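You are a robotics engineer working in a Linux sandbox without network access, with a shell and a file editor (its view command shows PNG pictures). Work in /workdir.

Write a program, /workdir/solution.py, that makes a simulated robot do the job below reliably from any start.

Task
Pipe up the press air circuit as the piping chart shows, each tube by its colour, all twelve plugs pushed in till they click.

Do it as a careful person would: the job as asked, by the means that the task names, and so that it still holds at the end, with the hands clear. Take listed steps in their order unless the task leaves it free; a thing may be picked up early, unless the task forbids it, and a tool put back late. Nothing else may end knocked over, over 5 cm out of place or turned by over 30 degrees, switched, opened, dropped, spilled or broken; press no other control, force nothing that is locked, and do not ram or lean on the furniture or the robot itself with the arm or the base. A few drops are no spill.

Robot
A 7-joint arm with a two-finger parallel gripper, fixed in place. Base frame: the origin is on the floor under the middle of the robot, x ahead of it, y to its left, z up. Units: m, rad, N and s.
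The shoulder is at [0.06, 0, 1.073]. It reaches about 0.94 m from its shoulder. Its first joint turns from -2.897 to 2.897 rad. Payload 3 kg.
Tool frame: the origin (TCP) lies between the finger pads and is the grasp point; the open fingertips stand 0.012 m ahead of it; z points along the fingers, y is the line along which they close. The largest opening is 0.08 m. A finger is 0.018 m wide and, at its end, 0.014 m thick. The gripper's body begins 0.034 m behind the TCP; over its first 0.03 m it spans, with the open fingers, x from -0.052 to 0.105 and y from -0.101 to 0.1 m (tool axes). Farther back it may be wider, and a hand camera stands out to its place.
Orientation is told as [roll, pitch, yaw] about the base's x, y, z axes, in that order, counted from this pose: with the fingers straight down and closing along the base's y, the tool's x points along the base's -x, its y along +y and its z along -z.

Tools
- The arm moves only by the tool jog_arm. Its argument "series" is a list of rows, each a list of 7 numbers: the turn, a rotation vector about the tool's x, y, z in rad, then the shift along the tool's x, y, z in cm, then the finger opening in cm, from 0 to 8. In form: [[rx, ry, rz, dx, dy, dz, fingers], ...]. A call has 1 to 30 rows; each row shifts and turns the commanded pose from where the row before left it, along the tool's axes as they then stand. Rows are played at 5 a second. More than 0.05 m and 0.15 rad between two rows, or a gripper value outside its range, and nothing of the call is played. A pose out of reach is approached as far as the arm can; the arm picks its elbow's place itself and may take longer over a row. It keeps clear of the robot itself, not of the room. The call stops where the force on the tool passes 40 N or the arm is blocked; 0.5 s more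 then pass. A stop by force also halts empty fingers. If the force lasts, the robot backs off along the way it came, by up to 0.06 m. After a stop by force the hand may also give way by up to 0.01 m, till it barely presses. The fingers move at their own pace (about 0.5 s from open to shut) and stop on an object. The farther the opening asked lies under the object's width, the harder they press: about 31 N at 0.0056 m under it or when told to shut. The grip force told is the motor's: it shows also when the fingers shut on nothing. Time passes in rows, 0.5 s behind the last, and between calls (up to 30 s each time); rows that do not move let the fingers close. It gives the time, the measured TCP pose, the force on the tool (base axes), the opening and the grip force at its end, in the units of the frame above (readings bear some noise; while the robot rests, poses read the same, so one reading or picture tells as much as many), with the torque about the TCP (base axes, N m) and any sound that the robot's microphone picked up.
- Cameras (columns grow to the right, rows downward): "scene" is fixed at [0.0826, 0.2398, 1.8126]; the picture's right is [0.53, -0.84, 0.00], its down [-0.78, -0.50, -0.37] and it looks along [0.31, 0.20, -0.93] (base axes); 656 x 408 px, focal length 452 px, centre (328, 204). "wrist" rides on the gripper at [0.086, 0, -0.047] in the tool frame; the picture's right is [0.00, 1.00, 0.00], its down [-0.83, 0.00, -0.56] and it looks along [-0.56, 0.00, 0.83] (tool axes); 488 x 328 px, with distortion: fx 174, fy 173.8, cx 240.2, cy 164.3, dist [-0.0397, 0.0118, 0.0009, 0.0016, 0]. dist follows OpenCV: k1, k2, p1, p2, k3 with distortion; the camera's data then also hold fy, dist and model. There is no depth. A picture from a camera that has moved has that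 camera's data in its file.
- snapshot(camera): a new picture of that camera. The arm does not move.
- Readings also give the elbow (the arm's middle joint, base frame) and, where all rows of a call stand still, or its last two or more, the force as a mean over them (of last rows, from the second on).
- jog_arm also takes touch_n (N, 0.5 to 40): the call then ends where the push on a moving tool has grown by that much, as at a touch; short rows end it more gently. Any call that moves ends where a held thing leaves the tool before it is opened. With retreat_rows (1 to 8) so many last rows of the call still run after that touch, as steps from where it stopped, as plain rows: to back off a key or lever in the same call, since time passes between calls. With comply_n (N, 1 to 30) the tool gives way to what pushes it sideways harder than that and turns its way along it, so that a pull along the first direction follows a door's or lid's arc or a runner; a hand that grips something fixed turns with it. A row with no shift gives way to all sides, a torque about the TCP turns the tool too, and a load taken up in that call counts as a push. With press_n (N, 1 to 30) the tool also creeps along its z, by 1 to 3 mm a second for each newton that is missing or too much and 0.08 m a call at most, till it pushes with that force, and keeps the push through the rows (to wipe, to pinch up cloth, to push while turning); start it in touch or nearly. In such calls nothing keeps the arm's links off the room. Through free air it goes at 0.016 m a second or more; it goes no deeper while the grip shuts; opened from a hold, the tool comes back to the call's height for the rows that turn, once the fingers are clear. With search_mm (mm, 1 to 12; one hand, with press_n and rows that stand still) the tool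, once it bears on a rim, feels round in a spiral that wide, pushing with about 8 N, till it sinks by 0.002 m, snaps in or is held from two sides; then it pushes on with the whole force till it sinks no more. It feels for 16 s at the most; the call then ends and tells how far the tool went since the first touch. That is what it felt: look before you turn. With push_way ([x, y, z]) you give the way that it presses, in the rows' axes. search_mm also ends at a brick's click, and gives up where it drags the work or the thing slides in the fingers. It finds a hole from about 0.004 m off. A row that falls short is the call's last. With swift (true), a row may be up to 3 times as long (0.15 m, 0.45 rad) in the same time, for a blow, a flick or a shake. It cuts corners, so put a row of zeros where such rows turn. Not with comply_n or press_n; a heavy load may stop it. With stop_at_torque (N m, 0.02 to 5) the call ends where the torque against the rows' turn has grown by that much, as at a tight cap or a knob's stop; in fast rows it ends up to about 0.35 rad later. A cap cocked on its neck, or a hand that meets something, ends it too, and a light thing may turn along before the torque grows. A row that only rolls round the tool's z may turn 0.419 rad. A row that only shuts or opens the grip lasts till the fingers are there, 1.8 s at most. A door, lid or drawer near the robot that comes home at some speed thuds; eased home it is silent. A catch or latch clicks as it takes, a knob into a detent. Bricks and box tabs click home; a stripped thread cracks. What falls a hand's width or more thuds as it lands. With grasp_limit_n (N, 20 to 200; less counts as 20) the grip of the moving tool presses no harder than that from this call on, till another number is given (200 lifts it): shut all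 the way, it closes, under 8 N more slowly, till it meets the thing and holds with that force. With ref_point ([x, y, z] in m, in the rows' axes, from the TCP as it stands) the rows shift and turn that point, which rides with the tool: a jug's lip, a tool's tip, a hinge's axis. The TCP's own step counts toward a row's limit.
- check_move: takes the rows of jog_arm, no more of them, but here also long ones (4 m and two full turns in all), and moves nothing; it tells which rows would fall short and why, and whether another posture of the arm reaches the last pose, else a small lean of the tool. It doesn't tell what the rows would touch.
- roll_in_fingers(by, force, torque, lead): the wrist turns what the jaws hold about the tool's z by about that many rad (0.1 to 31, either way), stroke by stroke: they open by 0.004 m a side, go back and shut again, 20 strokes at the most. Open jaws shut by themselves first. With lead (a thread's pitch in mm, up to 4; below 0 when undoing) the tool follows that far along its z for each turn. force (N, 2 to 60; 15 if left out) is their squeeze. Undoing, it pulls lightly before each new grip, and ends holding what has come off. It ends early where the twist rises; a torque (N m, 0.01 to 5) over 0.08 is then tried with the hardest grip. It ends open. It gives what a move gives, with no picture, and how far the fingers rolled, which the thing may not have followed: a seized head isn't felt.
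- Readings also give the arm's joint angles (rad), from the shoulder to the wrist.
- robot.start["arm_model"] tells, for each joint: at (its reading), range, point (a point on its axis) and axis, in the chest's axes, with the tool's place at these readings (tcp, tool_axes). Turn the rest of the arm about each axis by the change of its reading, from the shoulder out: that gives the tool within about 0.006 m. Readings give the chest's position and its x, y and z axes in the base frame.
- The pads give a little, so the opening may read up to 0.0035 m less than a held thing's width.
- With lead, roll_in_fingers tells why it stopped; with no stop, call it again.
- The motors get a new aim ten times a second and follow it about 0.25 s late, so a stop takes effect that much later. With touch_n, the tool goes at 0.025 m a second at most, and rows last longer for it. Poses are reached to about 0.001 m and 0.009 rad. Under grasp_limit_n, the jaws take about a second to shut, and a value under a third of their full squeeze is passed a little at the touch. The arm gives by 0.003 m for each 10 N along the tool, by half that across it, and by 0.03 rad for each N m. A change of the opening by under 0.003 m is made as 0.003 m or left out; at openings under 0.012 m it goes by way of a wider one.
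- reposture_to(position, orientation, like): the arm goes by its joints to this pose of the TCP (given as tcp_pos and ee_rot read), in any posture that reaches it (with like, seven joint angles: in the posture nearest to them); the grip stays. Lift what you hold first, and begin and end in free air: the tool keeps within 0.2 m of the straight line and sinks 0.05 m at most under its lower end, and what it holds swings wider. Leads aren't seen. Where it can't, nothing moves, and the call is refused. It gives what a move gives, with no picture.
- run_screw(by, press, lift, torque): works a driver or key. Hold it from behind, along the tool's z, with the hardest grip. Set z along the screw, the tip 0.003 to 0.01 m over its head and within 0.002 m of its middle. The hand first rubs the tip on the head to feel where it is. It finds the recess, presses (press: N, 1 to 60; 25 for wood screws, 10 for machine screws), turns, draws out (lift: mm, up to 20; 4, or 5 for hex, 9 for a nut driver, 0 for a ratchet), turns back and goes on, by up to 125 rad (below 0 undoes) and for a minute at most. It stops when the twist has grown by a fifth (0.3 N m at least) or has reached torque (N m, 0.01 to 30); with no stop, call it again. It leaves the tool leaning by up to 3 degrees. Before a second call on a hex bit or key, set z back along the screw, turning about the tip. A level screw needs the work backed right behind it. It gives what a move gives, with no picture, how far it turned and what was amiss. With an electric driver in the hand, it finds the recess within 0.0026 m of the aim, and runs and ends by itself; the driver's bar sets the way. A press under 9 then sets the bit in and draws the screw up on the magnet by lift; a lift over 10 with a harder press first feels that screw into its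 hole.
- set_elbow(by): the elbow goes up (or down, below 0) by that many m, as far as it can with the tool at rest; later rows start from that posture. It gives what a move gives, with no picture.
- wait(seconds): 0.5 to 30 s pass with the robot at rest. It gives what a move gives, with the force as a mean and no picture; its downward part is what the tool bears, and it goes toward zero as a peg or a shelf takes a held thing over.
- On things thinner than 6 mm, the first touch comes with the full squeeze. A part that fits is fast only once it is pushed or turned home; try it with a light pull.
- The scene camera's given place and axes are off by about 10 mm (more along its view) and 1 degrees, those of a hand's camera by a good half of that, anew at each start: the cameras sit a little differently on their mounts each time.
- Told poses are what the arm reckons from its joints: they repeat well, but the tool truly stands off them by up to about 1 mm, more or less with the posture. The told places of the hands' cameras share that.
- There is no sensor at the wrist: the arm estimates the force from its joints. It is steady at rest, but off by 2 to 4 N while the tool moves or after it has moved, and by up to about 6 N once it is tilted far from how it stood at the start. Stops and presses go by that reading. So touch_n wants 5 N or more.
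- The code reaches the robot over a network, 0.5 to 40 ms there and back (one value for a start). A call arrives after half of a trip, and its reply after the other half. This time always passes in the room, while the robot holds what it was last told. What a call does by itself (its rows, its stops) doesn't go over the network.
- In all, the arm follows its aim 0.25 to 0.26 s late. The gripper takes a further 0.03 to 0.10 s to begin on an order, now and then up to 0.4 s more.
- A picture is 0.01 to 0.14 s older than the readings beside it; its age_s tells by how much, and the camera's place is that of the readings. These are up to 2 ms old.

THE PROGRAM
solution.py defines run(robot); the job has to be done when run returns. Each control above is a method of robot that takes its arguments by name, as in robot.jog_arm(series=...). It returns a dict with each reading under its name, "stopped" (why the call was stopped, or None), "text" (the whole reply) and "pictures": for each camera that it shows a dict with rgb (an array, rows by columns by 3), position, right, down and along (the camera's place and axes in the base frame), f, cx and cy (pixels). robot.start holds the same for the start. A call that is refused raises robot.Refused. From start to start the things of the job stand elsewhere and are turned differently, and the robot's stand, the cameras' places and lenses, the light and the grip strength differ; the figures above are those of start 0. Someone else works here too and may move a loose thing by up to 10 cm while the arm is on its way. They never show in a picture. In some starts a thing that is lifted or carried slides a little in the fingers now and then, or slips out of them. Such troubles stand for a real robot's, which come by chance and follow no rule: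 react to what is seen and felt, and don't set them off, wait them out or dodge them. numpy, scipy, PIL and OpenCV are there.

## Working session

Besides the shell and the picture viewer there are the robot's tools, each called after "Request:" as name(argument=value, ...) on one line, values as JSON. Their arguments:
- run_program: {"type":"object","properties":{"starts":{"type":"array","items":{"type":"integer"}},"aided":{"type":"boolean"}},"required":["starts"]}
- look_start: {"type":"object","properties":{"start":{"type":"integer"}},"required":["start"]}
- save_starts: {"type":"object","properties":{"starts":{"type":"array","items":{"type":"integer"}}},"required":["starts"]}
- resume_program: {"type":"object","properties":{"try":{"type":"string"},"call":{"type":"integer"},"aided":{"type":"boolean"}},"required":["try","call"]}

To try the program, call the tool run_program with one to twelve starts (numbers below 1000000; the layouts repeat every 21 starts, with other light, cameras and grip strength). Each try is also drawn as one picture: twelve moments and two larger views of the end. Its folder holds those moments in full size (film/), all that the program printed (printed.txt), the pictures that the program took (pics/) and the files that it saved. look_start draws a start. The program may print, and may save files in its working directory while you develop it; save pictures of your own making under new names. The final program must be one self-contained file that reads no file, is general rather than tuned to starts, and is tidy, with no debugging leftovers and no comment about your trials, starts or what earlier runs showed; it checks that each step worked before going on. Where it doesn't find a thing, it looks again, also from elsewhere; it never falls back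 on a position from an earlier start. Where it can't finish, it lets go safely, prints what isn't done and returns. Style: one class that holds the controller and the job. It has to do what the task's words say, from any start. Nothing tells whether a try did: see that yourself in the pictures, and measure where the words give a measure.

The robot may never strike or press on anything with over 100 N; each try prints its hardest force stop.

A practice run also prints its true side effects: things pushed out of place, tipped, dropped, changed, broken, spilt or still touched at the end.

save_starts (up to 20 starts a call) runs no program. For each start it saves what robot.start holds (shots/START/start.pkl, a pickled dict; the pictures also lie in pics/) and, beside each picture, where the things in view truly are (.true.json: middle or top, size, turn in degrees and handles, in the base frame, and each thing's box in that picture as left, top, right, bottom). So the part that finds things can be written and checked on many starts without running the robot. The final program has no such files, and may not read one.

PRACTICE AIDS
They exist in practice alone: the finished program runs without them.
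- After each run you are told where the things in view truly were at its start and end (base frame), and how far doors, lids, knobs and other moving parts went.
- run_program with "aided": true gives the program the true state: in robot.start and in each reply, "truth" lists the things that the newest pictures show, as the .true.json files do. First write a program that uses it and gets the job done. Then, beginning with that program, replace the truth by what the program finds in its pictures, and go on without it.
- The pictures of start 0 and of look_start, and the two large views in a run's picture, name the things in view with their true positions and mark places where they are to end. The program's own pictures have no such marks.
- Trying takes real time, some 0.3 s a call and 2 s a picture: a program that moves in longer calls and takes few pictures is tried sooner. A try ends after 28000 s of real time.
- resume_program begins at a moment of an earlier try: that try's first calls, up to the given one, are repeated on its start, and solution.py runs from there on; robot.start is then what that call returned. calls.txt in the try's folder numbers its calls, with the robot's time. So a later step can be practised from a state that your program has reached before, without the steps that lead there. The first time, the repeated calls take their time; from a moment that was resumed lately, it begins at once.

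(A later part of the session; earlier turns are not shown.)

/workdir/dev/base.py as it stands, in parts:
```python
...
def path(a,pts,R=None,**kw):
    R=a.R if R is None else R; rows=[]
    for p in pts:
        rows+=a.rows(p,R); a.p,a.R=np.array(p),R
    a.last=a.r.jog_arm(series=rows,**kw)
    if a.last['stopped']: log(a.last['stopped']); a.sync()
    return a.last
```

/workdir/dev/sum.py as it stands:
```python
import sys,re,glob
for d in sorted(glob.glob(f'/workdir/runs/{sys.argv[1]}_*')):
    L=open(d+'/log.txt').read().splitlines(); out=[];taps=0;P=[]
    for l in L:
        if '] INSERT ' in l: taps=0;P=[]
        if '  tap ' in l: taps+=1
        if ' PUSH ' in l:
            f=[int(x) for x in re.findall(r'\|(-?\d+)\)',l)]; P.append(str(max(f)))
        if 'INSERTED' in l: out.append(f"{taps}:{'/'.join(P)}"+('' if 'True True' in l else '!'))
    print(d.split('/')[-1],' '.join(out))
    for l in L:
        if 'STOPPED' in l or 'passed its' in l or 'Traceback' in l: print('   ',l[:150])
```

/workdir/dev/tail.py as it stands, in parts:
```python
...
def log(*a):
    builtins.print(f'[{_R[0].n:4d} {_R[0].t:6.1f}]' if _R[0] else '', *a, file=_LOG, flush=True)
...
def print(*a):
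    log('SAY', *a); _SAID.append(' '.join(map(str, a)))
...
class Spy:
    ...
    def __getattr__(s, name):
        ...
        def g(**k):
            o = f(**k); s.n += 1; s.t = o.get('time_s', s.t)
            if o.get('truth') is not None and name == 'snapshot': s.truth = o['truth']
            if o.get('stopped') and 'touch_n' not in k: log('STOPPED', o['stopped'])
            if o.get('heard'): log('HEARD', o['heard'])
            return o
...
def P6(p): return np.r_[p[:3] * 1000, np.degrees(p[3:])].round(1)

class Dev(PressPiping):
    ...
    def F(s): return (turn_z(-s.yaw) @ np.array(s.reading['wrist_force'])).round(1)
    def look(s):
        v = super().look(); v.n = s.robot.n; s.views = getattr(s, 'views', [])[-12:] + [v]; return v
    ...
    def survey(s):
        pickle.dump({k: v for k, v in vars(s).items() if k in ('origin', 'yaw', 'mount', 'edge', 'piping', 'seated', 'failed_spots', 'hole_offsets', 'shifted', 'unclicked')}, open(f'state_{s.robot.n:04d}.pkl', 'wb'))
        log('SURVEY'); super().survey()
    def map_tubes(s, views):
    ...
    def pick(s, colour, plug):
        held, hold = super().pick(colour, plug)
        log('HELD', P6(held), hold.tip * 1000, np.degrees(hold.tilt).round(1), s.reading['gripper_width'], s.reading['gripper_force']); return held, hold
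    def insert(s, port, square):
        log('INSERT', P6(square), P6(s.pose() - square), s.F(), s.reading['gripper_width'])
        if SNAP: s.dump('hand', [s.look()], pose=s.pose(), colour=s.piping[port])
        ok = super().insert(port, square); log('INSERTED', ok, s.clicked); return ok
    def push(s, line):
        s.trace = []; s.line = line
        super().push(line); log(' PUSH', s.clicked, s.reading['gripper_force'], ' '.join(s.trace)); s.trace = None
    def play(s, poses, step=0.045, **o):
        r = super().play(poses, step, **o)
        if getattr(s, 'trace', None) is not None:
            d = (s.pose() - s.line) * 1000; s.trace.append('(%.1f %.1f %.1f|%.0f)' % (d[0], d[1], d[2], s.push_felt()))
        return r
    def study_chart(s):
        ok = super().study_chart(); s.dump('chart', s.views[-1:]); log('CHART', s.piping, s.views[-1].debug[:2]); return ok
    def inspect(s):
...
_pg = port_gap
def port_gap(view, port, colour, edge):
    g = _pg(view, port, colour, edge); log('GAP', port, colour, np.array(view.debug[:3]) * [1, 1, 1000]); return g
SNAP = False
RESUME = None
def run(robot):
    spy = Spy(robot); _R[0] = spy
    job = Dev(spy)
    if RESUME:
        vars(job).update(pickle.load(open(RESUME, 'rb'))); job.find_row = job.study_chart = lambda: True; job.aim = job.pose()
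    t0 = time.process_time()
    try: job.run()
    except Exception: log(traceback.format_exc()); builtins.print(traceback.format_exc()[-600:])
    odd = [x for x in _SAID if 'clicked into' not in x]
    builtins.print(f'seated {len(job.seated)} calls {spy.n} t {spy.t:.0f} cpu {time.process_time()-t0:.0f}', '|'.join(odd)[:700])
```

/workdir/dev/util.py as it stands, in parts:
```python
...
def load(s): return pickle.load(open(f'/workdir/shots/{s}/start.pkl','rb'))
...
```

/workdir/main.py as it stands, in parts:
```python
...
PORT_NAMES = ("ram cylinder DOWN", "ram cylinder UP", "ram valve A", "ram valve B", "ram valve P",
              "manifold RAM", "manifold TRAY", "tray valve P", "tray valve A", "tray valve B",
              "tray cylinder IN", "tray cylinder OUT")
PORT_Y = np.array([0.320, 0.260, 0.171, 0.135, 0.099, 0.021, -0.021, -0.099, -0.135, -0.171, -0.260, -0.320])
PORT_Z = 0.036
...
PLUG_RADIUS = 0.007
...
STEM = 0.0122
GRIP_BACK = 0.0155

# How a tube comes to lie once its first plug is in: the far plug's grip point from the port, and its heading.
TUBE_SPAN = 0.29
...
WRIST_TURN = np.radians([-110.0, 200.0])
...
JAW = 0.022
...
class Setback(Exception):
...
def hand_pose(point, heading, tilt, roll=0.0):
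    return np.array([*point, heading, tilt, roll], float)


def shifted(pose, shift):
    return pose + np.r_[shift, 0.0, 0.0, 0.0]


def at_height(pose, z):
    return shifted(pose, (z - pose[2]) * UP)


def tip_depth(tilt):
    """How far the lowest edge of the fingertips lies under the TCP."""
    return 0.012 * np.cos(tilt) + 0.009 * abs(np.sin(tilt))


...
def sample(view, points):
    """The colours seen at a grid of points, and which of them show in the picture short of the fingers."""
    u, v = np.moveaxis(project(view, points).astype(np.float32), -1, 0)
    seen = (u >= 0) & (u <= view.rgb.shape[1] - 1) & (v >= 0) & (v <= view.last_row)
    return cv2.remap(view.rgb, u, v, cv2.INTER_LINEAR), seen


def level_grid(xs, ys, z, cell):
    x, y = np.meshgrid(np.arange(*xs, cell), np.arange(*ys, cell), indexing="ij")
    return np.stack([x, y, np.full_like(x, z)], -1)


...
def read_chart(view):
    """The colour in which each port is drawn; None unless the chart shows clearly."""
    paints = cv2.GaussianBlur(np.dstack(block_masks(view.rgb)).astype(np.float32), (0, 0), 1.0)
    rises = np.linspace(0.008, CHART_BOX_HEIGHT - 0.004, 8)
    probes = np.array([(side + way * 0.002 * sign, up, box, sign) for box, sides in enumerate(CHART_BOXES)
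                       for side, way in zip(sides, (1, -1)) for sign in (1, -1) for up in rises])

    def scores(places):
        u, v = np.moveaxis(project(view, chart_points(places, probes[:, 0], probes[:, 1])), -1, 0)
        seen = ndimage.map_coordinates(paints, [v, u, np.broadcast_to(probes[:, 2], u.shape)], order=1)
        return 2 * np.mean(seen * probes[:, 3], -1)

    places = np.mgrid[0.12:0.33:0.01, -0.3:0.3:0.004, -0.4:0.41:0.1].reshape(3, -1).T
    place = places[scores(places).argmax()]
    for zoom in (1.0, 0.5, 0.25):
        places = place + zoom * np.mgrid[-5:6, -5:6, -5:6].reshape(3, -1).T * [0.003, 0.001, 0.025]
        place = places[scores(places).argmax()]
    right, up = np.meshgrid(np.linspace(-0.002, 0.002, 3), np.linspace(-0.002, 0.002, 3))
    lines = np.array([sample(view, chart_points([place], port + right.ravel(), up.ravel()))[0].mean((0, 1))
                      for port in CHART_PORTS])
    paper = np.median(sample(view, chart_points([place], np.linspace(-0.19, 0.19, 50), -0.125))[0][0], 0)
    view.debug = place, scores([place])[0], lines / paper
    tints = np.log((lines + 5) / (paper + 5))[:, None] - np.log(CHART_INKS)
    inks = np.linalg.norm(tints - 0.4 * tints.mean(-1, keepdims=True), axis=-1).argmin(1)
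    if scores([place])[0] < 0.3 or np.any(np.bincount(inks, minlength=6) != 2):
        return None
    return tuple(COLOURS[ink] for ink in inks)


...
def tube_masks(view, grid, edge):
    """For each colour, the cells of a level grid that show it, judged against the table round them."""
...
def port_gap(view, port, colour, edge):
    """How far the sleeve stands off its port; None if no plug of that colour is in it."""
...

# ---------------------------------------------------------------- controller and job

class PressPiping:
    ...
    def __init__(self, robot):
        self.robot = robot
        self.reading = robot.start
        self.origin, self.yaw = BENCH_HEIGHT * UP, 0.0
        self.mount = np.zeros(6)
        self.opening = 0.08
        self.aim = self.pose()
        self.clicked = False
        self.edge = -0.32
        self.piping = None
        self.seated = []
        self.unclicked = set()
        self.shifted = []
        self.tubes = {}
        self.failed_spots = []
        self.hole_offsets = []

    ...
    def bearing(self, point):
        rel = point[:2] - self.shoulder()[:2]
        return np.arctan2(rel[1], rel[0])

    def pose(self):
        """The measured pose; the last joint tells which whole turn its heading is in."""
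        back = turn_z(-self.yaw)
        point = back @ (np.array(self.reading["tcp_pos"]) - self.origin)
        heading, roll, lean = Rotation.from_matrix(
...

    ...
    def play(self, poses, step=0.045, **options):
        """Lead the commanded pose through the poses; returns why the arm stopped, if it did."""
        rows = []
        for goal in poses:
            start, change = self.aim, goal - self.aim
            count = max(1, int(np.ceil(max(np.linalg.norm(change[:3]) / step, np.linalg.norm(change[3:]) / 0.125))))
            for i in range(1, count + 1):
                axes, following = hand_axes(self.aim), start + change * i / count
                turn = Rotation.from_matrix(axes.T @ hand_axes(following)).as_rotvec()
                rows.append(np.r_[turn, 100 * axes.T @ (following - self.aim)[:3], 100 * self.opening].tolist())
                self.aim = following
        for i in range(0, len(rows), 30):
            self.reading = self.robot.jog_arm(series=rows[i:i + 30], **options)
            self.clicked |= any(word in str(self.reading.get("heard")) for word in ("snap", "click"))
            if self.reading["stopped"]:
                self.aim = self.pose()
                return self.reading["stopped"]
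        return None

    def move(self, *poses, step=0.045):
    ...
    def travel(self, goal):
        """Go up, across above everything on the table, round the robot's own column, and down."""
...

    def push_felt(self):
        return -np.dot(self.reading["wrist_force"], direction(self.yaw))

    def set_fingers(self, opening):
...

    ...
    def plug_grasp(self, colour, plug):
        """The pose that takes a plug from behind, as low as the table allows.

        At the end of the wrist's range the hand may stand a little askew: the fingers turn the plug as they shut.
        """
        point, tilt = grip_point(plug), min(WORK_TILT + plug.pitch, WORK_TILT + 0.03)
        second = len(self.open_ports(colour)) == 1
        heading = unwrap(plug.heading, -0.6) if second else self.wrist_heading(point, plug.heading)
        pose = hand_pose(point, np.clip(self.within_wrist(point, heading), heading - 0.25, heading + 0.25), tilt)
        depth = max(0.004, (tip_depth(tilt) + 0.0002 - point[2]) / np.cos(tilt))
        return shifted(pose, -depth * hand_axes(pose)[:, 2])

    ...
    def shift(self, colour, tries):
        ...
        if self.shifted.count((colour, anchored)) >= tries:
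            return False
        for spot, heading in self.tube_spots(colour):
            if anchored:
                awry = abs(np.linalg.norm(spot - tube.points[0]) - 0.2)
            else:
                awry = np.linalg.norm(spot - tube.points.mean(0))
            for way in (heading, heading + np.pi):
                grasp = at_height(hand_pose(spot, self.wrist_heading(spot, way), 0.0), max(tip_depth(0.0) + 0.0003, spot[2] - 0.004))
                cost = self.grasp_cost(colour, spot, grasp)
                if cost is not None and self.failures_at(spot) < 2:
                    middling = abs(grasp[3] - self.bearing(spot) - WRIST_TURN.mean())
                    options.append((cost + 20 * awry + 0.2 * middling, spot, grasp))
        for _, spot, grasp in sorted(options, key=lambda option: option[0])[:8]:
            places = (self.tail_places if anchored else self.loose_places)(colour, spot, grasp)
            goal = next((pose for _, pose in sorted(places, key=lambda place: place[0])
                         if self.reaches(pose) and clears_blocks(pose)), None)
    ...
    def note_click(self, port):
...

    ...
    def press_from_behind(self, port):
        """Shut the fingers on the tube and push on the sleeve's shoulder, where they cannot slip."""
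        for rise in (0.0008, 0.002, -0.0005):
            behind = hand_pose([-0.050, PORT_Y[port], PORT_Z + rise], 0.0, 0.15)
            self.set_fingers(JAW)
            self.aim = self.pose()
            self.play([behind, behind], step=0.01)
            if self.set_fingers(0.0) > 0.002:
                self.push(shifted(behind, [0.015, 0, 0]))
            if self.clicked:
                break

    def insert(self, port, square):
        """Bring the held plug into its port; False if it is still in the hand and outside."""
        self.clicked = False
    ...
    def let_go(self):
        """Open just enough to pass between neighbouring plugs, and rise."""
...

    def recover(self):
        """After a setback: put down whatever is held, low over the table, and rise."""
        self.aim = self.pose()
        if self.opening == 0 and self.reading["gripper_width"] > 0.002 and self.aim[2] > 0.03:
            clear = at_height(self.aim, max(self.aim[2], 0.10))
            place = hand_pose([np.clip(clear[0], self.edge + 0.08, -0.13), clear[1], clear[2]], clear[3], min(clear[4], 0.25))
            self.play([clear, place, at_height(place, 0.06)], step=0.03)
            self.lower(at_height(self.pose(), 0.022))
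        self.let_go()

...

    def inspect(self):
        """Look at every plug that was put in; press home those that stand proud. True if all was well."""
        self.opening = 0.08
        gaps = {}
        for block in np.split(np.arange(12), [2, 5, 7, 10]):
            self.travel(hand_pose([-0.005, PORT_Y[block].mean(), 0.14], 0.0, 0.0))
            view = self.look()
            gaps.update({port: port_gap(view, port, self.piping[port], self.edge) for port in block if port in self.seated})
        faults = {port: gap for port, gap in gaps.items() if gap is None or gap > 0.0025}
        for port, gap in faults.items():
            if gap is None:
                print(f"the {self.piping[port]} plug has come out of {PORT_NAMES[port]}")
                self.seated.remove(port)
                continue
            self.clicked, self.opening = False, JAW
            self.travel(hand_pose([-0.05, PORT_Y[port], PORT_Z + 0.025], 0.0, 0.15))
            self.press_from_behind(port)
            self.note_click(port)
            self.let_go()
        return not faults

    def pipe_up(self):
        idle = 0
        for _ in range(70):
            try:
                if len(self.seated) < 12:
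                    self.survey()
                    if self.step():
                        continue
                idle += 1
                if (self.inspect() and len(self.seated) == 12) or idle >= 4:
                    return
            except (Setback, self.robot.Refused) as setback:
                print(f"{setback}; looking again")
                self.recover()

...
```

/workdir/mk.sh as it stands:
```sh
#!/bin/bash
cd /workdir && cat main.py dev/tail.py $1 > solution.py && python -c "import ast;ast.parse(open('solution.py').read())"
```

```bash
cd /workdir && python dev/sum.py 016 | cut -c1-300; n=$(grep -n "did not go into" runs/016_start2/log.txt | cut -d: -f1); sed -n "$((n-33)),$((n+16))p" runs/016_start2/log.txt | grep -v MAP | cut -c1-170
```

```text
016_start1 2:15 2:12 2:17 2:19 2:26 2:17 2:18 2:18 2:9 2:12 2:18 2:15
016_start2 2:14 2:20 2:17 2:19 25:! 2:17 2:17 2:21 2:18 2:8 2:15 3:14 2:11
016_start3 25:! 3:18 2:18 2:12 2:13 3:18 3:16 5:27 2:16 2:8 2:9 2:17 2:12
016_start5 2:20 6:14 2:11 2:16 2:14 2:15 2:16 2:20 2:14 3:16 2:13 2:9
016_start6 2:10 2:18 2:15 2:11 2:19 2:16 2:14 2:17 2:13 2:19 2:21 2:19
    [ 333  497.4] LOWER [-227.7 -198.3   14.6 -121.8   20.6    0. ] [ 0.2 -0.4  0.  -0.1 -0.2  0. ] [-0.1 -0.1 -0.2] stopped in row 10: the force on the t
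016_start7 2:13 2:18 2:19 2:13 2:23 3:20 4:21 2:19 2:19 2:17 16:21 4:15
[ 158  215.9] MEASURE yellow [-198.88  480.96    7.  ] 114.0
[ 162  223.7] FIT [-199.42  476.07    7.  ] [113.98   0.  ] 431 truth 
[ 164  227.9] LOWER [-192.1  459.6   14.5  114.    18.9    0. ] [-0.5  0.2  0.3  0.2 -0.2  0.1] [-0.9 -1.8  1. ] 
[ 165  229.2] HELD [-192.5  459.9   14.7  114.1   18.8    0. ] [-25.73  -0.    16.94] 18.8 0.0129 22.6
[ 165  229.2] LAY yellow 0.135 -56
[ 167  240.5] INSERT [-29.8 135.   43.7   0.   18.8   0. ] [-14.5  -0.3  -1.4  -0.1   0.    0. ] [ 1.3 -0.6  1.4] 0.0129
[ 170  243.8]  tap [2.89 1.3 ] depth 0.06 [2.68 0.6 ] [-0.09 -0.17  0.  ] [-7.7 -1.9  2.6] 0.0129
[ 172  246.4]  tap [ 0.21 -0.05] depth 0.41 [ 0.63 -1.2 ] [-0.12 -0.29 -0.11] [-9.2 -1.7  1.6] 0.0127
[ 174  249.1]  tap [-0.49  0.76] depth 0.76 [-0.71  0.  ] [-0.2  -0.29  0.  ] [-7.6 -2.3  0.4] 0.0127
[ 176  251.7]  tap [-0.41 -0.66] depth 0.84 [-0.07 -1.6 ] [-0.09 -0.17  0.  ] [-7.3 -1.8  0.3] 0.0129
[ 178  254.3]  tap [0.04 1.41] depth 0.69 [0.21 0.7 ] [-0.09 -0.4   0.  ] [-7.5 -2.3 -0.4] 0.0129
[ 180  256.9]  tap [-0.43 -1.98] depth 1.33 [-0.29 -2.6 ] [-0.14 -0.17  0.  ] [-6.1 -3.1 -0.8] 0.0129
[ 182  259.6]  tap [-0.91 -0.34] depth 0.76 [-0.85 -0.7 ] [-0.09 -0.29  0.  ] [-10.7  -2.2   0.4] 0.0129
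[ 184  262.2]  tap [0.66 0.2 ] depth 0.98 [ 0.49 -0.1 ] [-0.09 -0.29  0.  ] [-10.4  -4.7   1.9] 0.0129
[ 186  264.8]  tap [-0.41  2.1 ] depth 0.91 [-0.43  1.9 ] [-0.09 -0.17  0.  ] [-7.4 -3.5  1.2] 0.0129
[ 188  267.4]  tap [-1.21 -1.76] depth 1.47 [-0.71 -2.2 ] [-0.09 -0.29  0.  ] [-9.3 -3.  -1.2] 0.0129
[ 190  270.0]  tap [ 0.66 -2.37] depth 1.12 [ 0.49 -2.  ] [-0.09 -0.23  0.  ] [-10.   -5.6   0.1] 0.0129
[ 192  272.7]  tap [ 0.27 -3.89] depth 1.54 [ 0.49 -4.1 ] [-0.09 -0.23  0.  ] [-10.9  -5.4  -0.1] 0.0129
[ 194  275.3]  tap [-1.4  1.1] depth 1.12 [-1.77  1.7 ] [-0.2  -0.17  0.  ] [-10.3  -2.8   2.2] 0.0129
[ 196  277.9]  tap [1.22 1.11] depth 1.19 [1.55 1.7 ] [-0.09 -0.17  0.  ] [-10.   -2.8   1.7] 0.0129
[ 198  280.5]  tap [-1.92 -2.03] depth 1.40 [-1.91 -1.  ] [-0.2  -0.17  0.  ] [-8.3 -1.8  2.2] 0.0129
[ 200  283.2]  tap [ 1.44 -1.13] depth 1.47 [1.55 0.  ] [-0.2  -0.17  0.  ] [-10.2  -3.5   1.5] 0.0129
[ 202  285.8]  tap [-1.09 -4.8 ] depth 2.04 [-0.14 -4.4 ] [-0.03 -0.29  0.  ] [-7.1 -2.8 -0.5] 0.0129
[ 204  288.4]  tap [-1.69  0.15] depth 1.33 [-1.84  0.9 ] [-0.09 -0.23  0.  ] [-9.  -2.9  1.1] 0.0129
[ 206  291.0]  tap [ 1.15 -3.45] depth 1.61 [ 0.85 -1.8 ] [-0.09 -0.23  0.  ] [-9.  -3.2  0.2] 0.0129
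[ 208  293.7]  tap [0.43 1.38] depth 1.40 [0.63 2.  ] [-0.18 -0.29 -0.11] [-9.6 -3.   0.1] 0.0129
[ 210  296.3]  tap [-1.59 -4.09] depth 1.75 [-1.13 -3.2 ] [-0.14 -0.17  0.  ] [-6.2 -1.5  0.4] 0.0129
[ 212  298.9]  tap [ 0.9  -3.88] depth 1.68 [ 1.2 -2.2] [-0.14 -0.17  0.  ] [-10.9  -3.    0.3] 0.0129
[ 214  301.5]  tap [-0.56  1.81] depth 1.26 [-0.5  2.7] [-0.1  -0.29 -0.05] [-10.8  -1.8   0.1] 0.0129
[ 216  304.2]  tap [-0.89 -0.3 ] depth 1.47 [-0.99  0.6 ] [-0.2  -0.17  0.  ] [-8.9 -2.4  2.1] 0.0129
[ 218  306.8]  tap [-1.97 -3.2 ] depth 1.61 [-2.12 -1.7 ] [-0.2  -0.17  0.  ] [-8.9 -3.3  1.5] 0.0129
[ 218  306.8] INSERTED False False
[ 218  306.8] SAY the yellow plug did not go into ram valve B; putting it back
[ 222  321.0] LOWER [-192.5  459.9   17.7  114.1   18.8    0. ] [-0.4 -0.1 -0.4  0.2  0.   0.2] [ 0.6 -0.  -0.9] 
[ 224  323.4] SURVEY
[ 230  333.4] MEASURE green [-284.88 -306.96    7.  ] 246.0
[ 234  340.8] FIT [-282.31 -306.69    7.  ] [250.78   0.  ] 336 truth 
[ 236  344.9] LOWER [-276.4 -289.6   14.5 -109.2   18.9    0. ] [-0.1 -0.2  0.3 -0.  -0.1  0.2] [ 1.1 -3.4 -0.6] 
[ 237  346.2] HELD [-276.5 -289.9   14.7 -109.2   18.8    0.2] [-25.89   0.    16.99] 18.8 0.013 23.0
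[ 237  346.2] LAY green -0.32 -56
[ 239  354.4] INSERT [ -30.  -320.    43.7    0.    18.8    0. ] [-14.2  -0.1  -1.8  -0.1  -0.1   0. ] [ 1.3 -2.1 -2.6] 0.013
[ 242  357.7]  tap [2.89 1.3 ] depth 0.11 [3.09 0.9 ] [-0.05 -0.29  0.11] [-8.8 -0.4  2.2] 0.013
[ 246  361.8]  tap [-0.19 -0.35] depth 4.21 [-0.03 -1.6 ] [-0.07 -0.4   0.22] [-7.6 -1.4 -2.1] 0.013
[ 254  367.4] HEARD snap
[ 255  368.2]  PUSH True 23.0 (-10.8 -0.1 -2.1|5) (-10.1 -0.1 -2.0|9) (-10.0 -0.1 -1.9|9) (-9.4 -0.0 -1.8|13) (-8.8 -0.1 -1.7|16) (-8.8 0.1 -1.7|17) (-6.2 -0.1 -1.6|15) (
[ 255  368.2] INSERTED True True
[ 255  368.2] SAY green plug clicked into tray cylinder OUT
[ 257  371.0] SURVEY
```

```bash
cd /workdir && grep -h "LOWER" runs/016_*/log.txt | grep -i "stopp\|touch" | cut -c1-200; grep -h CAL runs/016_*/log.txt runs/015_*/log.txt| cut -c1-150; python - <<'E'
import pickle,numpy as np,cv2,sys
sys.path.insert(0,'.')
from main import *
ims=[]
for f in ['runs/016_start1/inspect_0547.pkl']+sorted(__import__('glob').glob('runs/016_start7/inspect_*.pkl')):
    d=pickle.load(open(f,'rb'))
    v=d['views'][3]; v.rgb=v.rgb.astype(np.float32)
    for port in (8,9):
        g=port_gap(v,port,d['piping'][port],d['edge'])
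        grid,pts=v.debug[3:]
        im=sample(v,grid)[0].astype(np.uint8).copy()
        ij=np.round((pts[:,:2]-grid[0,0,:2])/0.0004).astype(int)
        im[ij[:,0],ij[:,1]]=[255,0,255]
        ims.append(im[::-1,::-1,::-1])
cv2.imwrite('v/a.png',np.hstack(ims))
E
```

```text
[  37   51.1] LOWER [-270.7 -388.    14.5  -86.9   18.9    0. ] [-0.4 -0.2  0.5 -0.1 -0.   0. ] [-1.6  0.7 -0.1] stopped in row 10: the force on the tool changed by as much 
[ 282  417.2] LOWER [-180.  -253.2   14.3  -44.3    0.     0. ] [ 0.8  0.3 11.8  0.  -0.   0. ] [ 0.8 -1.5  1.2] stopped in row 4: the force on the tool changed by as much a
[ 285  421.3] LOWER [-197.4  211.4   14.5   95.8   18.9    0. ] [ 0.1 -0.6 -0.2  0.  -0.1  0. ] [ 0.7 -0.   2.9] stopped in row 10: the force on the tool changed by as much 
[ 177  259.5] LOWER [-301.1 -245.    14.5  -96.2   18.9    0. ] [-0.4 -0.4 -0.   0.2 -0.1 -0.1] [0.1 2.2 1.9] stopped in row 10: the force on the tool changed by as much 
[ 235  361.3] LOWER [-297.5 -264.5   14.5  161.5   18.9    0. ] [ 0.2 -0.3 -0.1  0.2  0.1  0. ] [2.1 0.6 3.2] stopped in row 9: the force on the tool changed by as much a
[ 333  497.4] LOWER [-227.7 -198.3   14.6 -121.8   20.6    0. ] [ 0.2 -0.4  0.  -0.1 -0.2  0. ] [-0.1 -0.1 -0.2] stopped in row 10: the force on the tool passed its limit at
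[ 121  183.3] LOWER [-123.   511.6   14.5   81.6   18.8    0. ] [ 0.  -0.3  0.9  0.1 -0.3  0.1] [-3.5 -1.2  0. ] stopped in row 10: the force on the tool changed by as much 
[  23   26.3] CAL True [679.59 110.11 739.34] 0.0318139741851447 [-11.33   3.26  -0.01  -0.6   -0.86  -4.63]
[  23   25.3] CAL True [508.21 523.2  739.75] 45.005223502026986 [-0.52  7.69  1.37  4.74 -0.89 -2.34]
[  23   25.1] CAL True [473.1  558.9  740.66] 45.012772650426164 [ 1.11 -2.4   0.13  5.41  0.68 13.04]
[  23   25.7] CAL True [543.23 417.81 740.07] 45.09981131989832 [  4.07  -1.79  -2.65   1.64   0.25 -20.07]
[  23   26.4] CAL True [437.49 522.95 739.86] 45.02756643969524 [12.23 -0.78  0.4  -5.13  5.61  2.69]
[  23   25.2] CAL True [473.81 417.09 739.79] 44.91425702068015 [-8.73  4.42  7.08  6.23  5.74  3.17]
[  23   24.9] CAL True [543.9  558.18 740.29] 44.995567644662955 [-6.89 11.28  6.79 -0.41  4.22 -1.29]
[  23   25.4] CAL True [679.71 109.84 740.31] 0.010842484855673922 [-11.94   3.43   0.66  -0.79  -0.18  -5.05]
[  23   25.3] CAL True [543.84 558.46 739.81] 44.98485334287351 [ -6.73  -4.56 -11.13   0.36   5.34  -3.66]
[  23   25.2] CAL True [437.75 593.98 740.04] 44.96797983089091 [-3.9   1.27 -1.11  2.17  1.56  8.24]
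```

View /workdir/v/a.png

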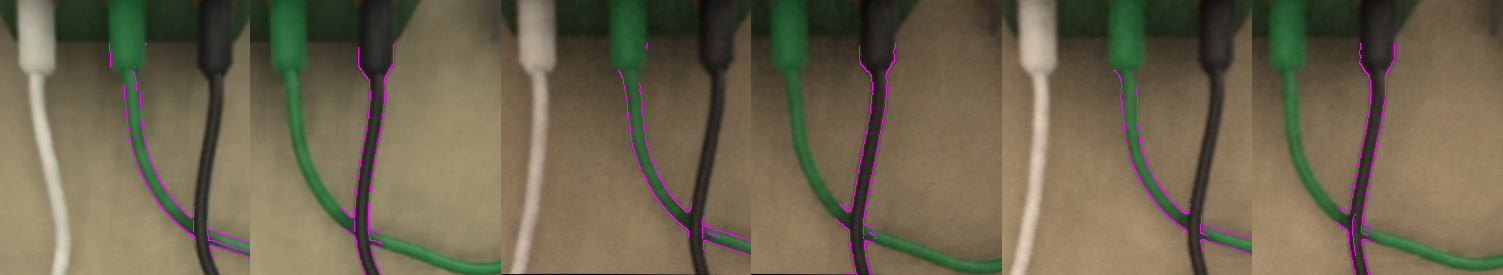

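```bash
cd /workdir && cat > dev/gap.py <<'E'
import pickle,numpy as np,cv2,sys,glob
sys.path.insert(0,'.')
from main import *
np.set_printoptions(suppress=True,linewidth=200,precision=1)
def gap2(view, port):
    cell=0.0005
    rgb = sample(view, level_grid((-0.048, -0.021), PORT_Y[port] + np.array([-0.012, 0.0121]), PORT_Z, cell))[0]
    rgb=np.log(rgb+6)
    sleeve = np.median(rgb[-4:, 14:35], (0,1))
    beside = np.median(rgb[:, np.r_[0:6, -6:0]], 1)[:, None]
    inside = np.linalg.norm(rgb - sleeve, axis=-1) < np.linalg.norm(rgb - beside, axis=-1)
    widths = inside.sum(1)*cell
    return np.sum(widths > 0.0098)*cell + 0.021 - 0.0275, widths
for f in sorted(glob.glob('runs/01[56]_*/inspect_*.pkl')):
    d=pickle.load(open(f,'rb'))
    if 'piping' not in d: continue
    for sh in (0,0.004,0.009):
        out=[]
        for v,block in zip(d['views'],np.split(np.arange(12), [2, 5, 7, 10])):
            v.rgb=v.rgb.astype(np.float32); v.place=v.place-[sh,0,0]
            for port in block: out.append(gap2(v,port)[0]*1000)
            v.place=v.place+[sh,0,0]
        print(f[5:15],np.array(out))
E
python dev/gap.py
```

```text
016_start1 [0.5 1.  2.  1.5 0.  1.5 1.5 1.5 0.5 2.  1.  1. ]
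016_start1 [4.5 5.  6.  5.5 4.  5.5 5.5 5.5 4.5 6.  5.  5. ]
016_start1 [ 9.5 10.  11.  10.5  9.  10.5 10.5 10.5  9.5 11.  10.  10. ]
016_start1 [1.  1.  1.5 1.5 0.  1.  1.5 1.  0.5 2.  1.5 1. ]
016_start1 [5.  5.  5.5 5.5 4.  5.  5.5 5.  4.5 6.  5.  5. ]
016_start1 [10.  10.5 10.5 10.5  9.  10.  10.5 10.5  9.5 11.  10.   9.5]
016_start2 [0.  0.5 1.5 1.  1.5 1.  1.5 0.  1.  1.  1.5 1.5]
016_start2 [4.5 4.5 5.5 5.  5.5 5.  5.5 4.  4.5 5.  5.5 5.5]
016_start2 [ 9.   9.5 10.5 10.  10.5  9.5 10.5  9.   9.5 10.  10.5 10.5]
016_start3 [1.  1.  1.5 1.5 0.5 0.  0.  1.  1.  1.  1.  0. ]
016_start3 [5.  5.  5.5 5.5 4.5 4.  4.  5.  5.5 5.  5.  4. ]
016_start3 [ 9.5 10.  10.  10.5  9.5  9.   9.  10.5 10.5  9.5 10.   9. ]
016_start5 [ 1.   1.   0.   0.5  0.  -0.5  0.   0.5 -0.5  1.5  0.5  1. ]
016_start5 [4.5 5.  4.  4.5 4.  3.5 4.  4.5 3.5 5.5 4.5 5. ]
016_start5 [10.  10.   9.   9.5  9.   8.5  9.   9.5  8.5 10.5  9.5 10. ]
016_start6 [-0.5  0.5  0.5  1.5  0.5  0.   1.   1.   0.5  0.5  0.   1. ]
016_start6 [3.5 4.  4.  5.5 4.  4.  5.  5.  4.  4.5 4.  5. ]
016_start6 [ 8.5  9.   8.5 10.5  9.   9.  10.  10.   9.   9.5  9.  10. ]
016_start7 [ 0.   0.   2.   0.5  0.5  1.5  0.5  0.5 -0.5  0.   0.5  1. ]
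016_start7 [4.  4.  5.5 5.  4.5 5.5 4.5 4.5 4.  4.  4.5 5. ]
016_start7 [ 9.   9.5 10.5 10.   9.5 10.   9.5 10.   9.   9.   9.5  9.5]
016_start7 [0.5 1.  1.  1.  0.5 1.5 0.5 1.  0.  0.5 1.  1. ]
016_start7 [4.5 5.  5.  5.  4.5 5.5 4.5 5.  4.  4.5 5.  5. ]
016_start7 [ 9.5 10.  10.  10.  10.  10.5  9.5 10.   9.   9.5  9.5 10. ]
```

```bash
cd /workdir && cp main.py dev/main_016.py && python - <<'E'
s=open('main.py').read()
def rep(a,b):
    global s
    assert s.count(a)==1,(s.count(a),a)
    s=s.replace(a,b)
i=s.index('def port_gap('); j=s.index('# ---------------------------------------------------------------- controller and job')
s=s[:i]+'''def port_gap(view, port, colour, edge):
    """How far a sleeve stands off its port, from where it narrows; infinite if no plug of that colour is in."""
    cell = 0.0005
    grid = level_grid((-0.11, 0.0), PORT_Y[port] + np.array([-0.05, 0.05]), PORT_Z, cell)
    root = (np.abs(grid[..., 0] + 0.034) < 0.008) & (np.abs(grid[..., 1] - PORT_Y[port]) < 0.002)
    if tube_masks(view, grid, edge)[colour][root].mean() < 0.3:
        return np.inf
    strip = level_grid((-0.048, -0.021), PORT_Y[port] + np.array([-0.012, 0.0121]), PORT_Z, cell)
    tones = np.log(sample(view, strip)[0] + 6)
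    sleeve = np.median(tones[-4:, 14:-14], (0, 1))
    beside = np.median(tones[:, np.r_[-6:6]], 1)[:, None]
    widths = cell * np.sum(np.linalg.norm(tones - sleeve, axis=-1) < np.linalg.norm(tones - beside, axis=-1), 1)
    return cell * np.sum(widths > 1.4 * PLUG_RADIUS) - 0.007


'''+s[j:]
rep("    view.debug = place, scores([place])[0], lines / paper\n","")
rep('''            if self.reading["stopped"]:
                self.aim = self.pose()
                return self.reading["stopped"]
        return None
''','''            if self.reading["stopped"] or "out of reach" in self.reading["text"]:
                self.aim = self.pose()
                return self.reading["stopped"] or "the arm came to the end of its reach"
        return None
''')
rep('''    def push_felt(self):''','''    def mind_posture(self):
        """The elbow drifts round as the wrist turns, till joints run out; set it straight high over the table."""
        if abs(self.reading["joint angles"][2]) > 0.8:
            self.aim = self.pose()
            self.play([at_height(self.aim, 0.25), hand_pose([-0.2, 0.0, 0.36], 0.0, 0.0)])
            self.reading = self.robot.reposture_to(position=self.reading["tcp_pos"], orientation=self.reading["ee_rot"],
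                                                   like=[self.yaw, -0.2, 0.0, 2.3, 0.0, 1.1, 0.0])

    def push_felt(self):''')
rep('''        self.opening = 0.08
        stations = (-0.28''','''        self.opening = 0.08
        self.mind_posture()
        stations = (-0.28''')
rep("(tip_depth(tilt) + 0.0002 - point[2])","(tip_depth(tilt) + 0.0006 - point[2])")
rep("max(tip_depth(0.0) + 0.0003, spot[2] - 0.004)","max(tip_depth(0.0) + 0.0006, spot[2] - 0.004)")
rep('''            place = hand_pose([np.clip(clear[0], self.edge + 0.08, -0.13), clear[1], clear[2]], clear[3], min(clear[4], 0.25))
''','''            heading = np.clip(clear[3], *(self.bearing(clear) + WRIST_TURN + [0.8, -0.8]))
            place = hand_pose([np.clip(clear[0], self.edge + 0.08, -0.13), *clear[1:3]], heading, min(clear[4], 0.25))
''')
rep('''        """Shut the fingers on the tube and push on the sleeve's shoulder, where they cannot slip."""
        for rise in (0.0008, 0.002, -0.0005):''','''        """Shut the fingers on the tube and push on the sleeve's shoulder; False if no tube comes out of the port."""
        found = False
        for rise in (0.0008, 0.002, -0.0005):''')
rep('''            if self.set_fingers(0.0) > 0.002:
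                self.push(shifted(behind, [0.015, 0, 0]))
            if self.clicked:
                break
''','''            if self.set_fingers(0.0) > 0.002:
                found = True
                self.push(shifted(behind, [0.015, 0, 0]))
            if self.clicked:
                break
        return found
''')
i=s.index('    def inspect(self):'); j=s.index('    def pipe_up(self):')
s=s[:i]+'''    def gaps_at(self, ports, x):
        self.travel(hand_pose([x, PORT_Y[ports].mean(), 0.14], 0.0, 0.0))
        view = self.look()
        return {port: port_gap(view, port, self.piping[port], self.edge) for port in ports if port in self.seated}

    def inspect(self):
        """Look at every plug that was put in; press home those that stand proud. True if all was well."""
        self.opening = 0.08
        self.mind_posture()
        gaps = {}
        for block in np.split(np.arange(12), [2, 5, 7, 10]):
            gaps.update(self.gaps_at(block, -0.005))
        for port in [port for port, gap in gaps.items() if gap > SEATED_GAP]:
            gaps[port] = min(gaps[port], self.gaps_at([port], -0.02)[port])
        faults = [port for port, gap in gaps.items() if gap > SEATED_GAP or port in self.unclicked]
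        for port in faults:
            present = np.isfinite(gaps[port])
            if present:
                self.clicked, self.opening = False, JAW
                self.travel(hand_pose([-0.05, PORT_Y[port], PORT_Z + 0.025], 0.0, 0.15))
                present = self.press_from_behind(port)
                self.note_click(port)
                self.let_go()
            if not present:
                print(f"the {self.piping[port]} plug has come out of {PORT_NAMES[port]}")
                self.seated.remove(port)
        return not faults

'''+s[j:]
rep("GRIP_BACK = 0.0155\n","GRIP_BACK = 0.0155\nSEATED_GAP = 0.0028\n")
rep('''                idle += 1
''','''                idle += 1
                self.failed_spots.clear()
''')
s=s.replace("self.shifted","self.relaid")
open('main.py','w').write(s)

t=open('dev/tail.py').read()
t=t.replace("'shifted'","'relaid'").replace("log('CHART', s.piping, s.views[-1].debug[:2])","log('CHART', s.piping)")
t=t.replace("log('GAP', port, colour, np.array(view.debug[:3]) * [1, 1, 1000])","log('GAP', port, colour, round(g * 1000, 1))")
t=t.replace("log('SURVEY'); super().survey()","log('SURVEY', s.Q()); super().survey()")
t=t.replace("    def look(s):","    def Q(s): return np.array(s.reading['joint angles'])\n    def mind_posture(s):\n        n = s.robot.n; q = s.Q(); super().mind_posture()\n        if s.robot.n > n: log('POSTURE', q, s.Q(), P6(s.pose()), s.reading['stopped'])\n    def look(s):")
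t=t.replace("s.reading['gripper_force']); return held, hold","s.reading['gripper_force'], 'Q', s.Q()); return held, hold")
t=t.replace("s.F(), s.reading['gripper_width'])\n        if SNAP","s.F(), s.reading['gripper_width'], 'Q', s.Q())\n        if SNAP")
t=t.replace("            if o.get('heard')","            if 'out of reach' in o.get('text', ''): log('SHORT', np.array(o['joint angles']), o['text'].split('out of reach')[1][:150].replace('\\n', ' / '))\n            if o.get('heard')")
open('dev/tail.py','w').write(t)
E
./mk.sh
```

```text
(no output)
```

Request:
run_program(starts=[1,9,10,11,12,13])

```text
start 1: the program ran to its end; ended at 742 s after 488 calls; force stops 0; side effects: none; picture: runs/018_start1/film.png
truly, at the start (base frame, m): yellow air tube middle [0.482, 0.428, 0.744]; yellow plug middle [0.52, 0.577, 0.747], turned 165.0 degrees; yellow plug middle [0.444, 0.279, 0.747], turned -14.0 degrees; blue air tube middle [0.409, 0.323, 0.744]; blue plug middle [0.439, 0.474, 0.747], turned -11.0 degrees; blue plug middle [0.379, 0.173, 0.747], turned 168.0 degrees; red air tube middle [0.507, 0.264, 0.744]; red plug middle [0.553, 0.41, 0.747], turned 162.0 degrees; red plug middle [0.46, 0.118, 0.747], turned -17.0 degrees; green air tube middle [0.402, -0.135, 0.744]; green plug middle [0.394, 0.019, 0.747], turned 3.0 degrees; green plug middle [0.409, -0.288, 0.747], turned -178.0 degrees; black air tube middle [0.567, -0.214, 0.744]; black plug middle [0.553, -0.061, 0.747], turned 7.0 degrees; black plug middle [0.576, -0.367, 0.747], turned -179.0 degrees; white air tube middle [0.583, -0.067, 0.747]
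truly, at the end (base frame, m): yellow air tube middle [0.592, 0.313, 0.771]; yellow plug middle [0.67, 0.245, 0.776], turned -86.0 degrees; yellow plug middle [0.671, 0.37, 0.776], turned 87.0 degrees; blue air tube middle [0.59, 0.176, 0.768]; blue plug middle [0.67, 0.131, 0.776], turned -90.0 degrees; blue plug middle [0.671, 0.209, 0.775], turned 152.0 degrees; red air tube middle [0.595, 0.36, 0.769]; red plug middle [0.67, 0.281, 0.776], turned 84.0 degrees; red plug middle [0.67, 0.43, 0.776], turned 83.0 degrees; green air tube middle [0.602, -0.114, 0.772]; green plug middle [0.671, -0.025, 0.776], turned -90.0 degrees; green plug middle [0.67, -0.209, 0.776], turned -148.0 degrees; black air tube middle [0.589, -0.101, 0.766]; black plug middle [0.67, -0.061, 0.776], turned -87.0 degrees; black plug middle [0.67, -0.15, 0.776], turned 126.0 degrees; white air tube middle [0.589, 0.055, 0.769]
seated 12 calls 488 t 742 cpu 27 laying the white tube where its plugs are free|laying the red tube where its plugs are free|laying the red tube where its plugs are free|laying the yellow tube where its plugs are free|laying the yellow tube where its plugs are free

start 9: the program ran to its end; ended at 680 s after 471 calls; force stops 0; side effects: none; picture: runs/018_start9/film.png
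truly, at the start (base frame, m): yellow air tube middle [0.16, 0.549, 0.744]; yellow plug middle [0.022, 0.615, 0.747], turned -117.0 degrees; yellow plug middle [0.299, 0.483, 0.747], turned 65.0 degrees; blue air tube middle [0.336, 0.547, 0.747]; blue plug middle [0.303, 0.697, 0.747], turned -164.0 degrees; blue plug middle [0.377, 0.399, 0.747], turned 15.0 degrees; red air tube middle [0.28, 0.651, 0.744]; red plug middle [0.138, 0.708, 0.747], turned -112.0 degrees; red plug middle [0.42, 0.587, 0.747], turned 64.0 degrees; green air tube middle [0.67, 0.128, 0.744]; green plug middle [0.591, 0.26, 0.747], turned 32.0 degrees; green plug middle [0.747, -0.005, 0.747], turned -152.0 degrees; black air tube middle [0.455, 0.233, 0.744]; black plug middle [0.382, 0.369, 0.747], turned 29.0 degrees; black plug middle [0.523, 0.096, 0.747], turned -156.0 degrees; white air tube middle [0.524, 0.17, 0.747]
truly, at the end (base frame, m): yellow air tube middle [0.34, 0.569, 0.768]; yellow plug middle [0.443, 0.577, 0.776], turned 101.0 degrees; yellow plug middle [0.354, 0.665, 0.776], turned 138.0 degrees; blue air tube middle [0.441, 0.464, 0.773]; blue plug middle [0.468, 0.551, 0.776], turned 135.0 degrees; blue plug middle [0.523, 0.496, 0.776], turned 136.0 degrees; red air tube middle [0.307, 0.605, 0.772]; red plug middle [0.416, 0.602, 0.776], turned 156.0 degrees; red plug middle [0.312, 0.708, 0.776], turned 130.0 degrees; green air tube middle [0.647, 0.275, 0.772]; green plug middle [0.634, 0.386, 0.776], turned -43.0 degrees; green plug middle [0.763, 0.255, 0.776], turned -62.0 degrees; black air tube middle [0.63, 0.276, 0.766]; black plug middle [0.659, 0.361, 0.776], turned -38.0 degrees; black plug middle [0.722, 0.297, 0.776], turned -112.0 degrees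; white air tube middle [0.52, 0.385, 0.769]
seated 12 calls 471 t 680 cpu 24 laying the white tube where its plugs are free|laying the blue tube where its plugs are free

start 10: the program ran to its end; ended at 680 s after 461 calls; force stops 0; side effects: none; picture: runs/018_start10/film.png
truly, at the start (base frame, m): yellow air tube middle [0.178, 0.462, 0.744]; yellow plug middle [0.054, 0.552, 0.747], turned -127.0 degrees; yellow plug middle [0.302, 0.371, 0.747], turned 54.0 degrees; blue air tube middle [0.321, 0.526, 0.744]; blue plug middle [0.233, 0.651, 0.747], turned 35.0 degrees; blue plug middle [0.409, 0.4, 0.747], turned -147.0 degrees; red air tube middle [0.287, 0.618, 0.745]; red plug middle [0.232, 0.761, 0.747], turned -158.0 degrees; red plug middle [0.34, 0.474, 0.747], turned 2.0 degrees; green air tube middle [0.464, 0.273, 0.744]; green plug middle [0.362, 0.388, 0.747], turned 45.0 degrees; green plug middle [0.555, 0.15, 0.747], turned -161.0 degrees; black air tube middle [0.552, 0.201, 0.748]; black plug middle [0.4, 0.22, 0.747], turned -92.0 degrees; black plug middle [0.704, 0.176, 0.747], turned 76.0 degrees; white air tube middle [0.595, 0.328, 0.744]
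truly, at the end (base frame, m): yellow air tube middle [0.304, 0.605, 0.77]; yellow plug middle [0.407, 0.613, 0.776], turned 159.0 degrees; blue air tube middle [0.398, 0.505, 0.769]; blue plug middle [0.432, 0.587, 0.776], turned -43.0 degrees; blue plug middle [0.488, 0.531, 0.776], turned -56.0 degrees; red air tube middle [0.278, 0.634, 0.775]; red plug middle [0.381, 0.637, 0.776], turned -47.0 degrees; green air tube middle [0.611, 0.31, 0.774]; green plug middle [0.598, 0.421, 0.776], turned -46.0 degrees; green plug middle [0.728, 0.291, 0.776], turned 91.0 degrees; black air tube middle [0.595, 0.311, 0.766]; black plug middle [0.624, 0.397, 0.776], turned 133.0 degrees; black plug middle [0.686, 0.332, 0.776], turned 137.0 degrees; white air tube middle [0.483, 0.42, 0.769]; white plug middle [0.517, 0.502, 0.776], turned -46.0 degrees; white plug middle [0.572, 0.446, 0.776], turned -55.0 degrees
seated 12 calls 461 t 680 cpu 27 drawing the white tube away from the blocks|laying the black tube where its plugs are free|laying the blue tube where its plugs are free|laying the red tube where its plugs are free

start 11: the program ran to its end; ended at 836 s after 546 calls; force stops 0; side effects: none; picture: runs/018_start11/film.png
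truly, at the start (base frame, m): yellow air tube middle [0.217, 0.524, 0.744]; yellow plug middle [0.109, 0.634, 0.747], turned -137.0 degrees; yellow plug middle [0.325, 0.415, 0.747], turned 45.0 degrees; blue air tube middle [0.274, 0.685, 0.744]; blue plug middle [0.17, 0.798, 0.747], turned 46.0 degrees; blue plug middle [0.378, 0.572, 0.747], turned -139.0 degrees; red air tube middle [0.278, 0.603, 0.744]; red plug middle [0.206, 0.739, 0.747], turned 31.0 degrees; red plug middle [0.342, 0.464, 0.747], turned -157.0 degrees; green air tube middle [0.521, 0.341, 0.744]; green plug middle [0.417, 0.454, 0.747], turned 43.0 degrees; green plug middle [0.625, 0.228, 0.747], turned -138.0 degrees; black air tube middle [0.516, 0.229, 0.744]; black plug middle [0.402, 0.332, 0.747], turned 48.0 degrees; black plug middle [0.63, 0.126, 0.747], turned -133.0 degrees; white air tube middle [0.643, 0.283, 0.744]
truly, at the end (base frame, m): yellow air tube middle [0.34, 0.64, 0.771]; yellow plug middle [0.354, 0.736, 0.776], turned -44.0 degrees; yellow plug middle [0.443, 0.647, 0.776], turned 159.0 degrees; blue air tube middle [0.434, 0.541, 0.769]; blue plug middle [0.523, 0.567, 0.776], turned 130.0 degrees; blue plug middle [0.468, 0.622, 0.776], turned 136.0 degrees; red air tube middle [0.308, 0.676, 0.768]; red plug middle [0.417, 0.673, 0.776], turned 129.0 degrees; red plug middle [0.312, 0.779, 0.776], turned 137.0 degrees; green air tube middle [0.648, 0.345, 0.771]; green plug middle [0.764, 0.326, 0.776], turned 136.0 degrees; green plug middle [0.634, 0.456, 0.776], turned 142.0 degrees; black air tube middle [0.631, 0.344, 0.768]; black plug middle [0.659, 0.431, 0.776], turned -43.0 degrees; black plug middle [0.722, 0.367, 0.776], turned -53.0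 degrees; white air tube middle [0.519, 0.455, 0.768]
seated 12 calls 546 t 836 cpu 33 drawing the blue tube away from the blocks|laying the black tube where its plugs are free|laying the black tube where its plugs are free|laying the yellow tube where its plugs are free|laying the yellow tube where its plugs are free|laying the blue tube where its plugs are free|laying the white tube where its plugs are free|the fingers missed the red plug; looking again|the fingers did not get down round the red plug; looking again|laying the red tube where its plugs are free

start 12: the program ran to its end; ended at 602 s after 421 calls; force stops 0; side effects: none; picture: runs/018_start12/film.png
truly, at the start (base frame, m): yellow air tube middle [0.166, 0.618, 0.744]; yellow plug middle [0.098, 0.756, 0.747], turned 27.0 degrees; yellow plug middle [0.241, 0.484, 0.747], turned -152.0 degrees; blue air tube middle [0.283, 0.521, 0.744]; blue plug middle [0.221, 0.661, 0.747], turned 20.0 degrees; blue plug middle [0.36, 0.388, 0.747], turned -147.0 degrees; red air tube middle [0.392, 0.636, 0.744]; red plug middle [0.278, 0.739, 0.747], turned -133.0 degrees; red plug middle [0.506, 0.534, 0.747], turned 48.0 degrees; green air tube middle [0.512, 0.327, 0.744]; green plug middle [0.444, 0.465, 0.747], turned 26.0 degrees; green plug middle [0.578, 0.188, 0.747], turned -159.0 degrees; black air tube middle [0.653, 0.214, 0.745]; black plug middle [0.517, 0.285, 0.747], turned 45.0 degrees; black plug middle [0.792, 0.149, 0.747], turned -114.0 degrees; white air tube middle [0.582, 0.254, 0.747]
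truly, at the end (base frame, m): yellow air tube middle [0.339, 0.64, 0.768]; yellow plug middle [0.442, 0.648, 0.776], turned -33.0 degrees; yellow plug middle [0.353, 0.736, 0.776], turned -89.0 degrees; blue air tube middle [0.434, 0.541, 0.769]; blue plug middle [0.467, 0.622, 0.776], turned -48.0 degrees; blue plug middle [0.523, 0.567, 0.776], turned -135.0 degrees; red air tube middle [0.308, 0.676, 0.772]; red plug middle [0.417, 0.674, 0.776], turned 132.0 degrees; red plug middle [0.312, 0.779, 0.776], turned 128.0 degrees; green air tube middle [0.647, 0.345, 0.773]; green plug middle [0.633, 0.456, 0.776], turned -44.0 degrees; green plug middle [0.764, 0.326, 0.776], turned -82.0 degrees; black air tube middle [0.629, 0.346, 0.767]; black plug middle [0.658, 0.431, 0.776], turned -47.0 degrees; black plug middle [0.722, 0.368, 0.776], turned -48.0 degrees; white air tube middle [0.518, 0.455, 0.77]
seated 12 calls 421 t 602 cpu 23 drawing the red tube away from the blocks

start 13: the program ran to its end; ended at 695 s after 475 calls; force stops 0; side effects: none; picture: runs/018_start13/film.png
truly, at the start (base frame, m): yellow air tube middle [0.179, 0.497, 0.744]; yellow plug middle [0.097, 0.627, 0.747], turned -150.0 degrees; yellow plug middle [0.263, 0.368, 0.747], turned 36.0 degrees; blue air tube middle [0.332, 0.356, 0.744]; blue plug middle [0.228, 0.469, 0.747], turned 45.0 degrees; blue plug middle [0.431, 0.238, 0.747], turned -143.0 degrees; red air tube middle [0.289, 0.409, 0.747]; red plug middle [0.234, 0.552, 0.747], turned 19.0 degrees; red plug middle [0.338, 0.263, 0.747], turned -160.0 degrees; green air tube middle [0.662, 0.037, 0.744]; green plug middle [0.597, 0.176, 0.747], turned 25.0 degrees; green plug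 middle [0.727, -0.103, 0.747], turned -156.0 degrees; black air tube middle [0.514, 0.312, 0.746]; black plug middle [0.4, 0.414, 0.747], turned -133.0 degrees; black plug middle [0.636, 0.218, 0.747], turned 41.0 degrees; white air tube middle [0.63, 0.21, 0.744]
truly, at the end (base frame, m): yellow air tube middle [0.34, 0.498, 0.772]; yellow plug middle [0.443, 0.507, 0.776], turned -25.0 degrees; yellow plug middle [0.354, 0.594, 0.776], turned 164.0 degrees; blue air tube middle [0.434, 0.399, 0.769]; blue plug middle [0.468, 0.48, 0.776], turned -48.0 degrees; blue plug middle [0.524, 0.426, 0.776], turned -60.0 degrees; red air tube middle [0.313, 0.53, 0.771]; red plug middle [0.416, 0.531, 0.776], turned -47.0 degrees; red plug middle [0.312, 0.637, 0.776], turned -45.0 degrees; green air tube middle [0.647, 0.204, 0.772]; green plug middle [0.634, 0.315, 0.776], turned -44.0 degrees; green plug middle [0.764, 0.185, 0.776], turned -167.0 degrees; black air tube middle [0.63, 0.205, 0.766]; black plug middle [0.722, 0.227, 0.776], turned 131.0 degrees; black plug middle [0.658, 0.289, 0.776], turned 138.0 degrees; white air tube middle [0.519, 0.313, 0.768]
seated 12 calls 475 t 695 cpu 26 drawing the black tube away from the blocks|drawing the white tube away from the blocks|laying the red tube where its plugs are free|laying the blue tube where its plugs are free
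```

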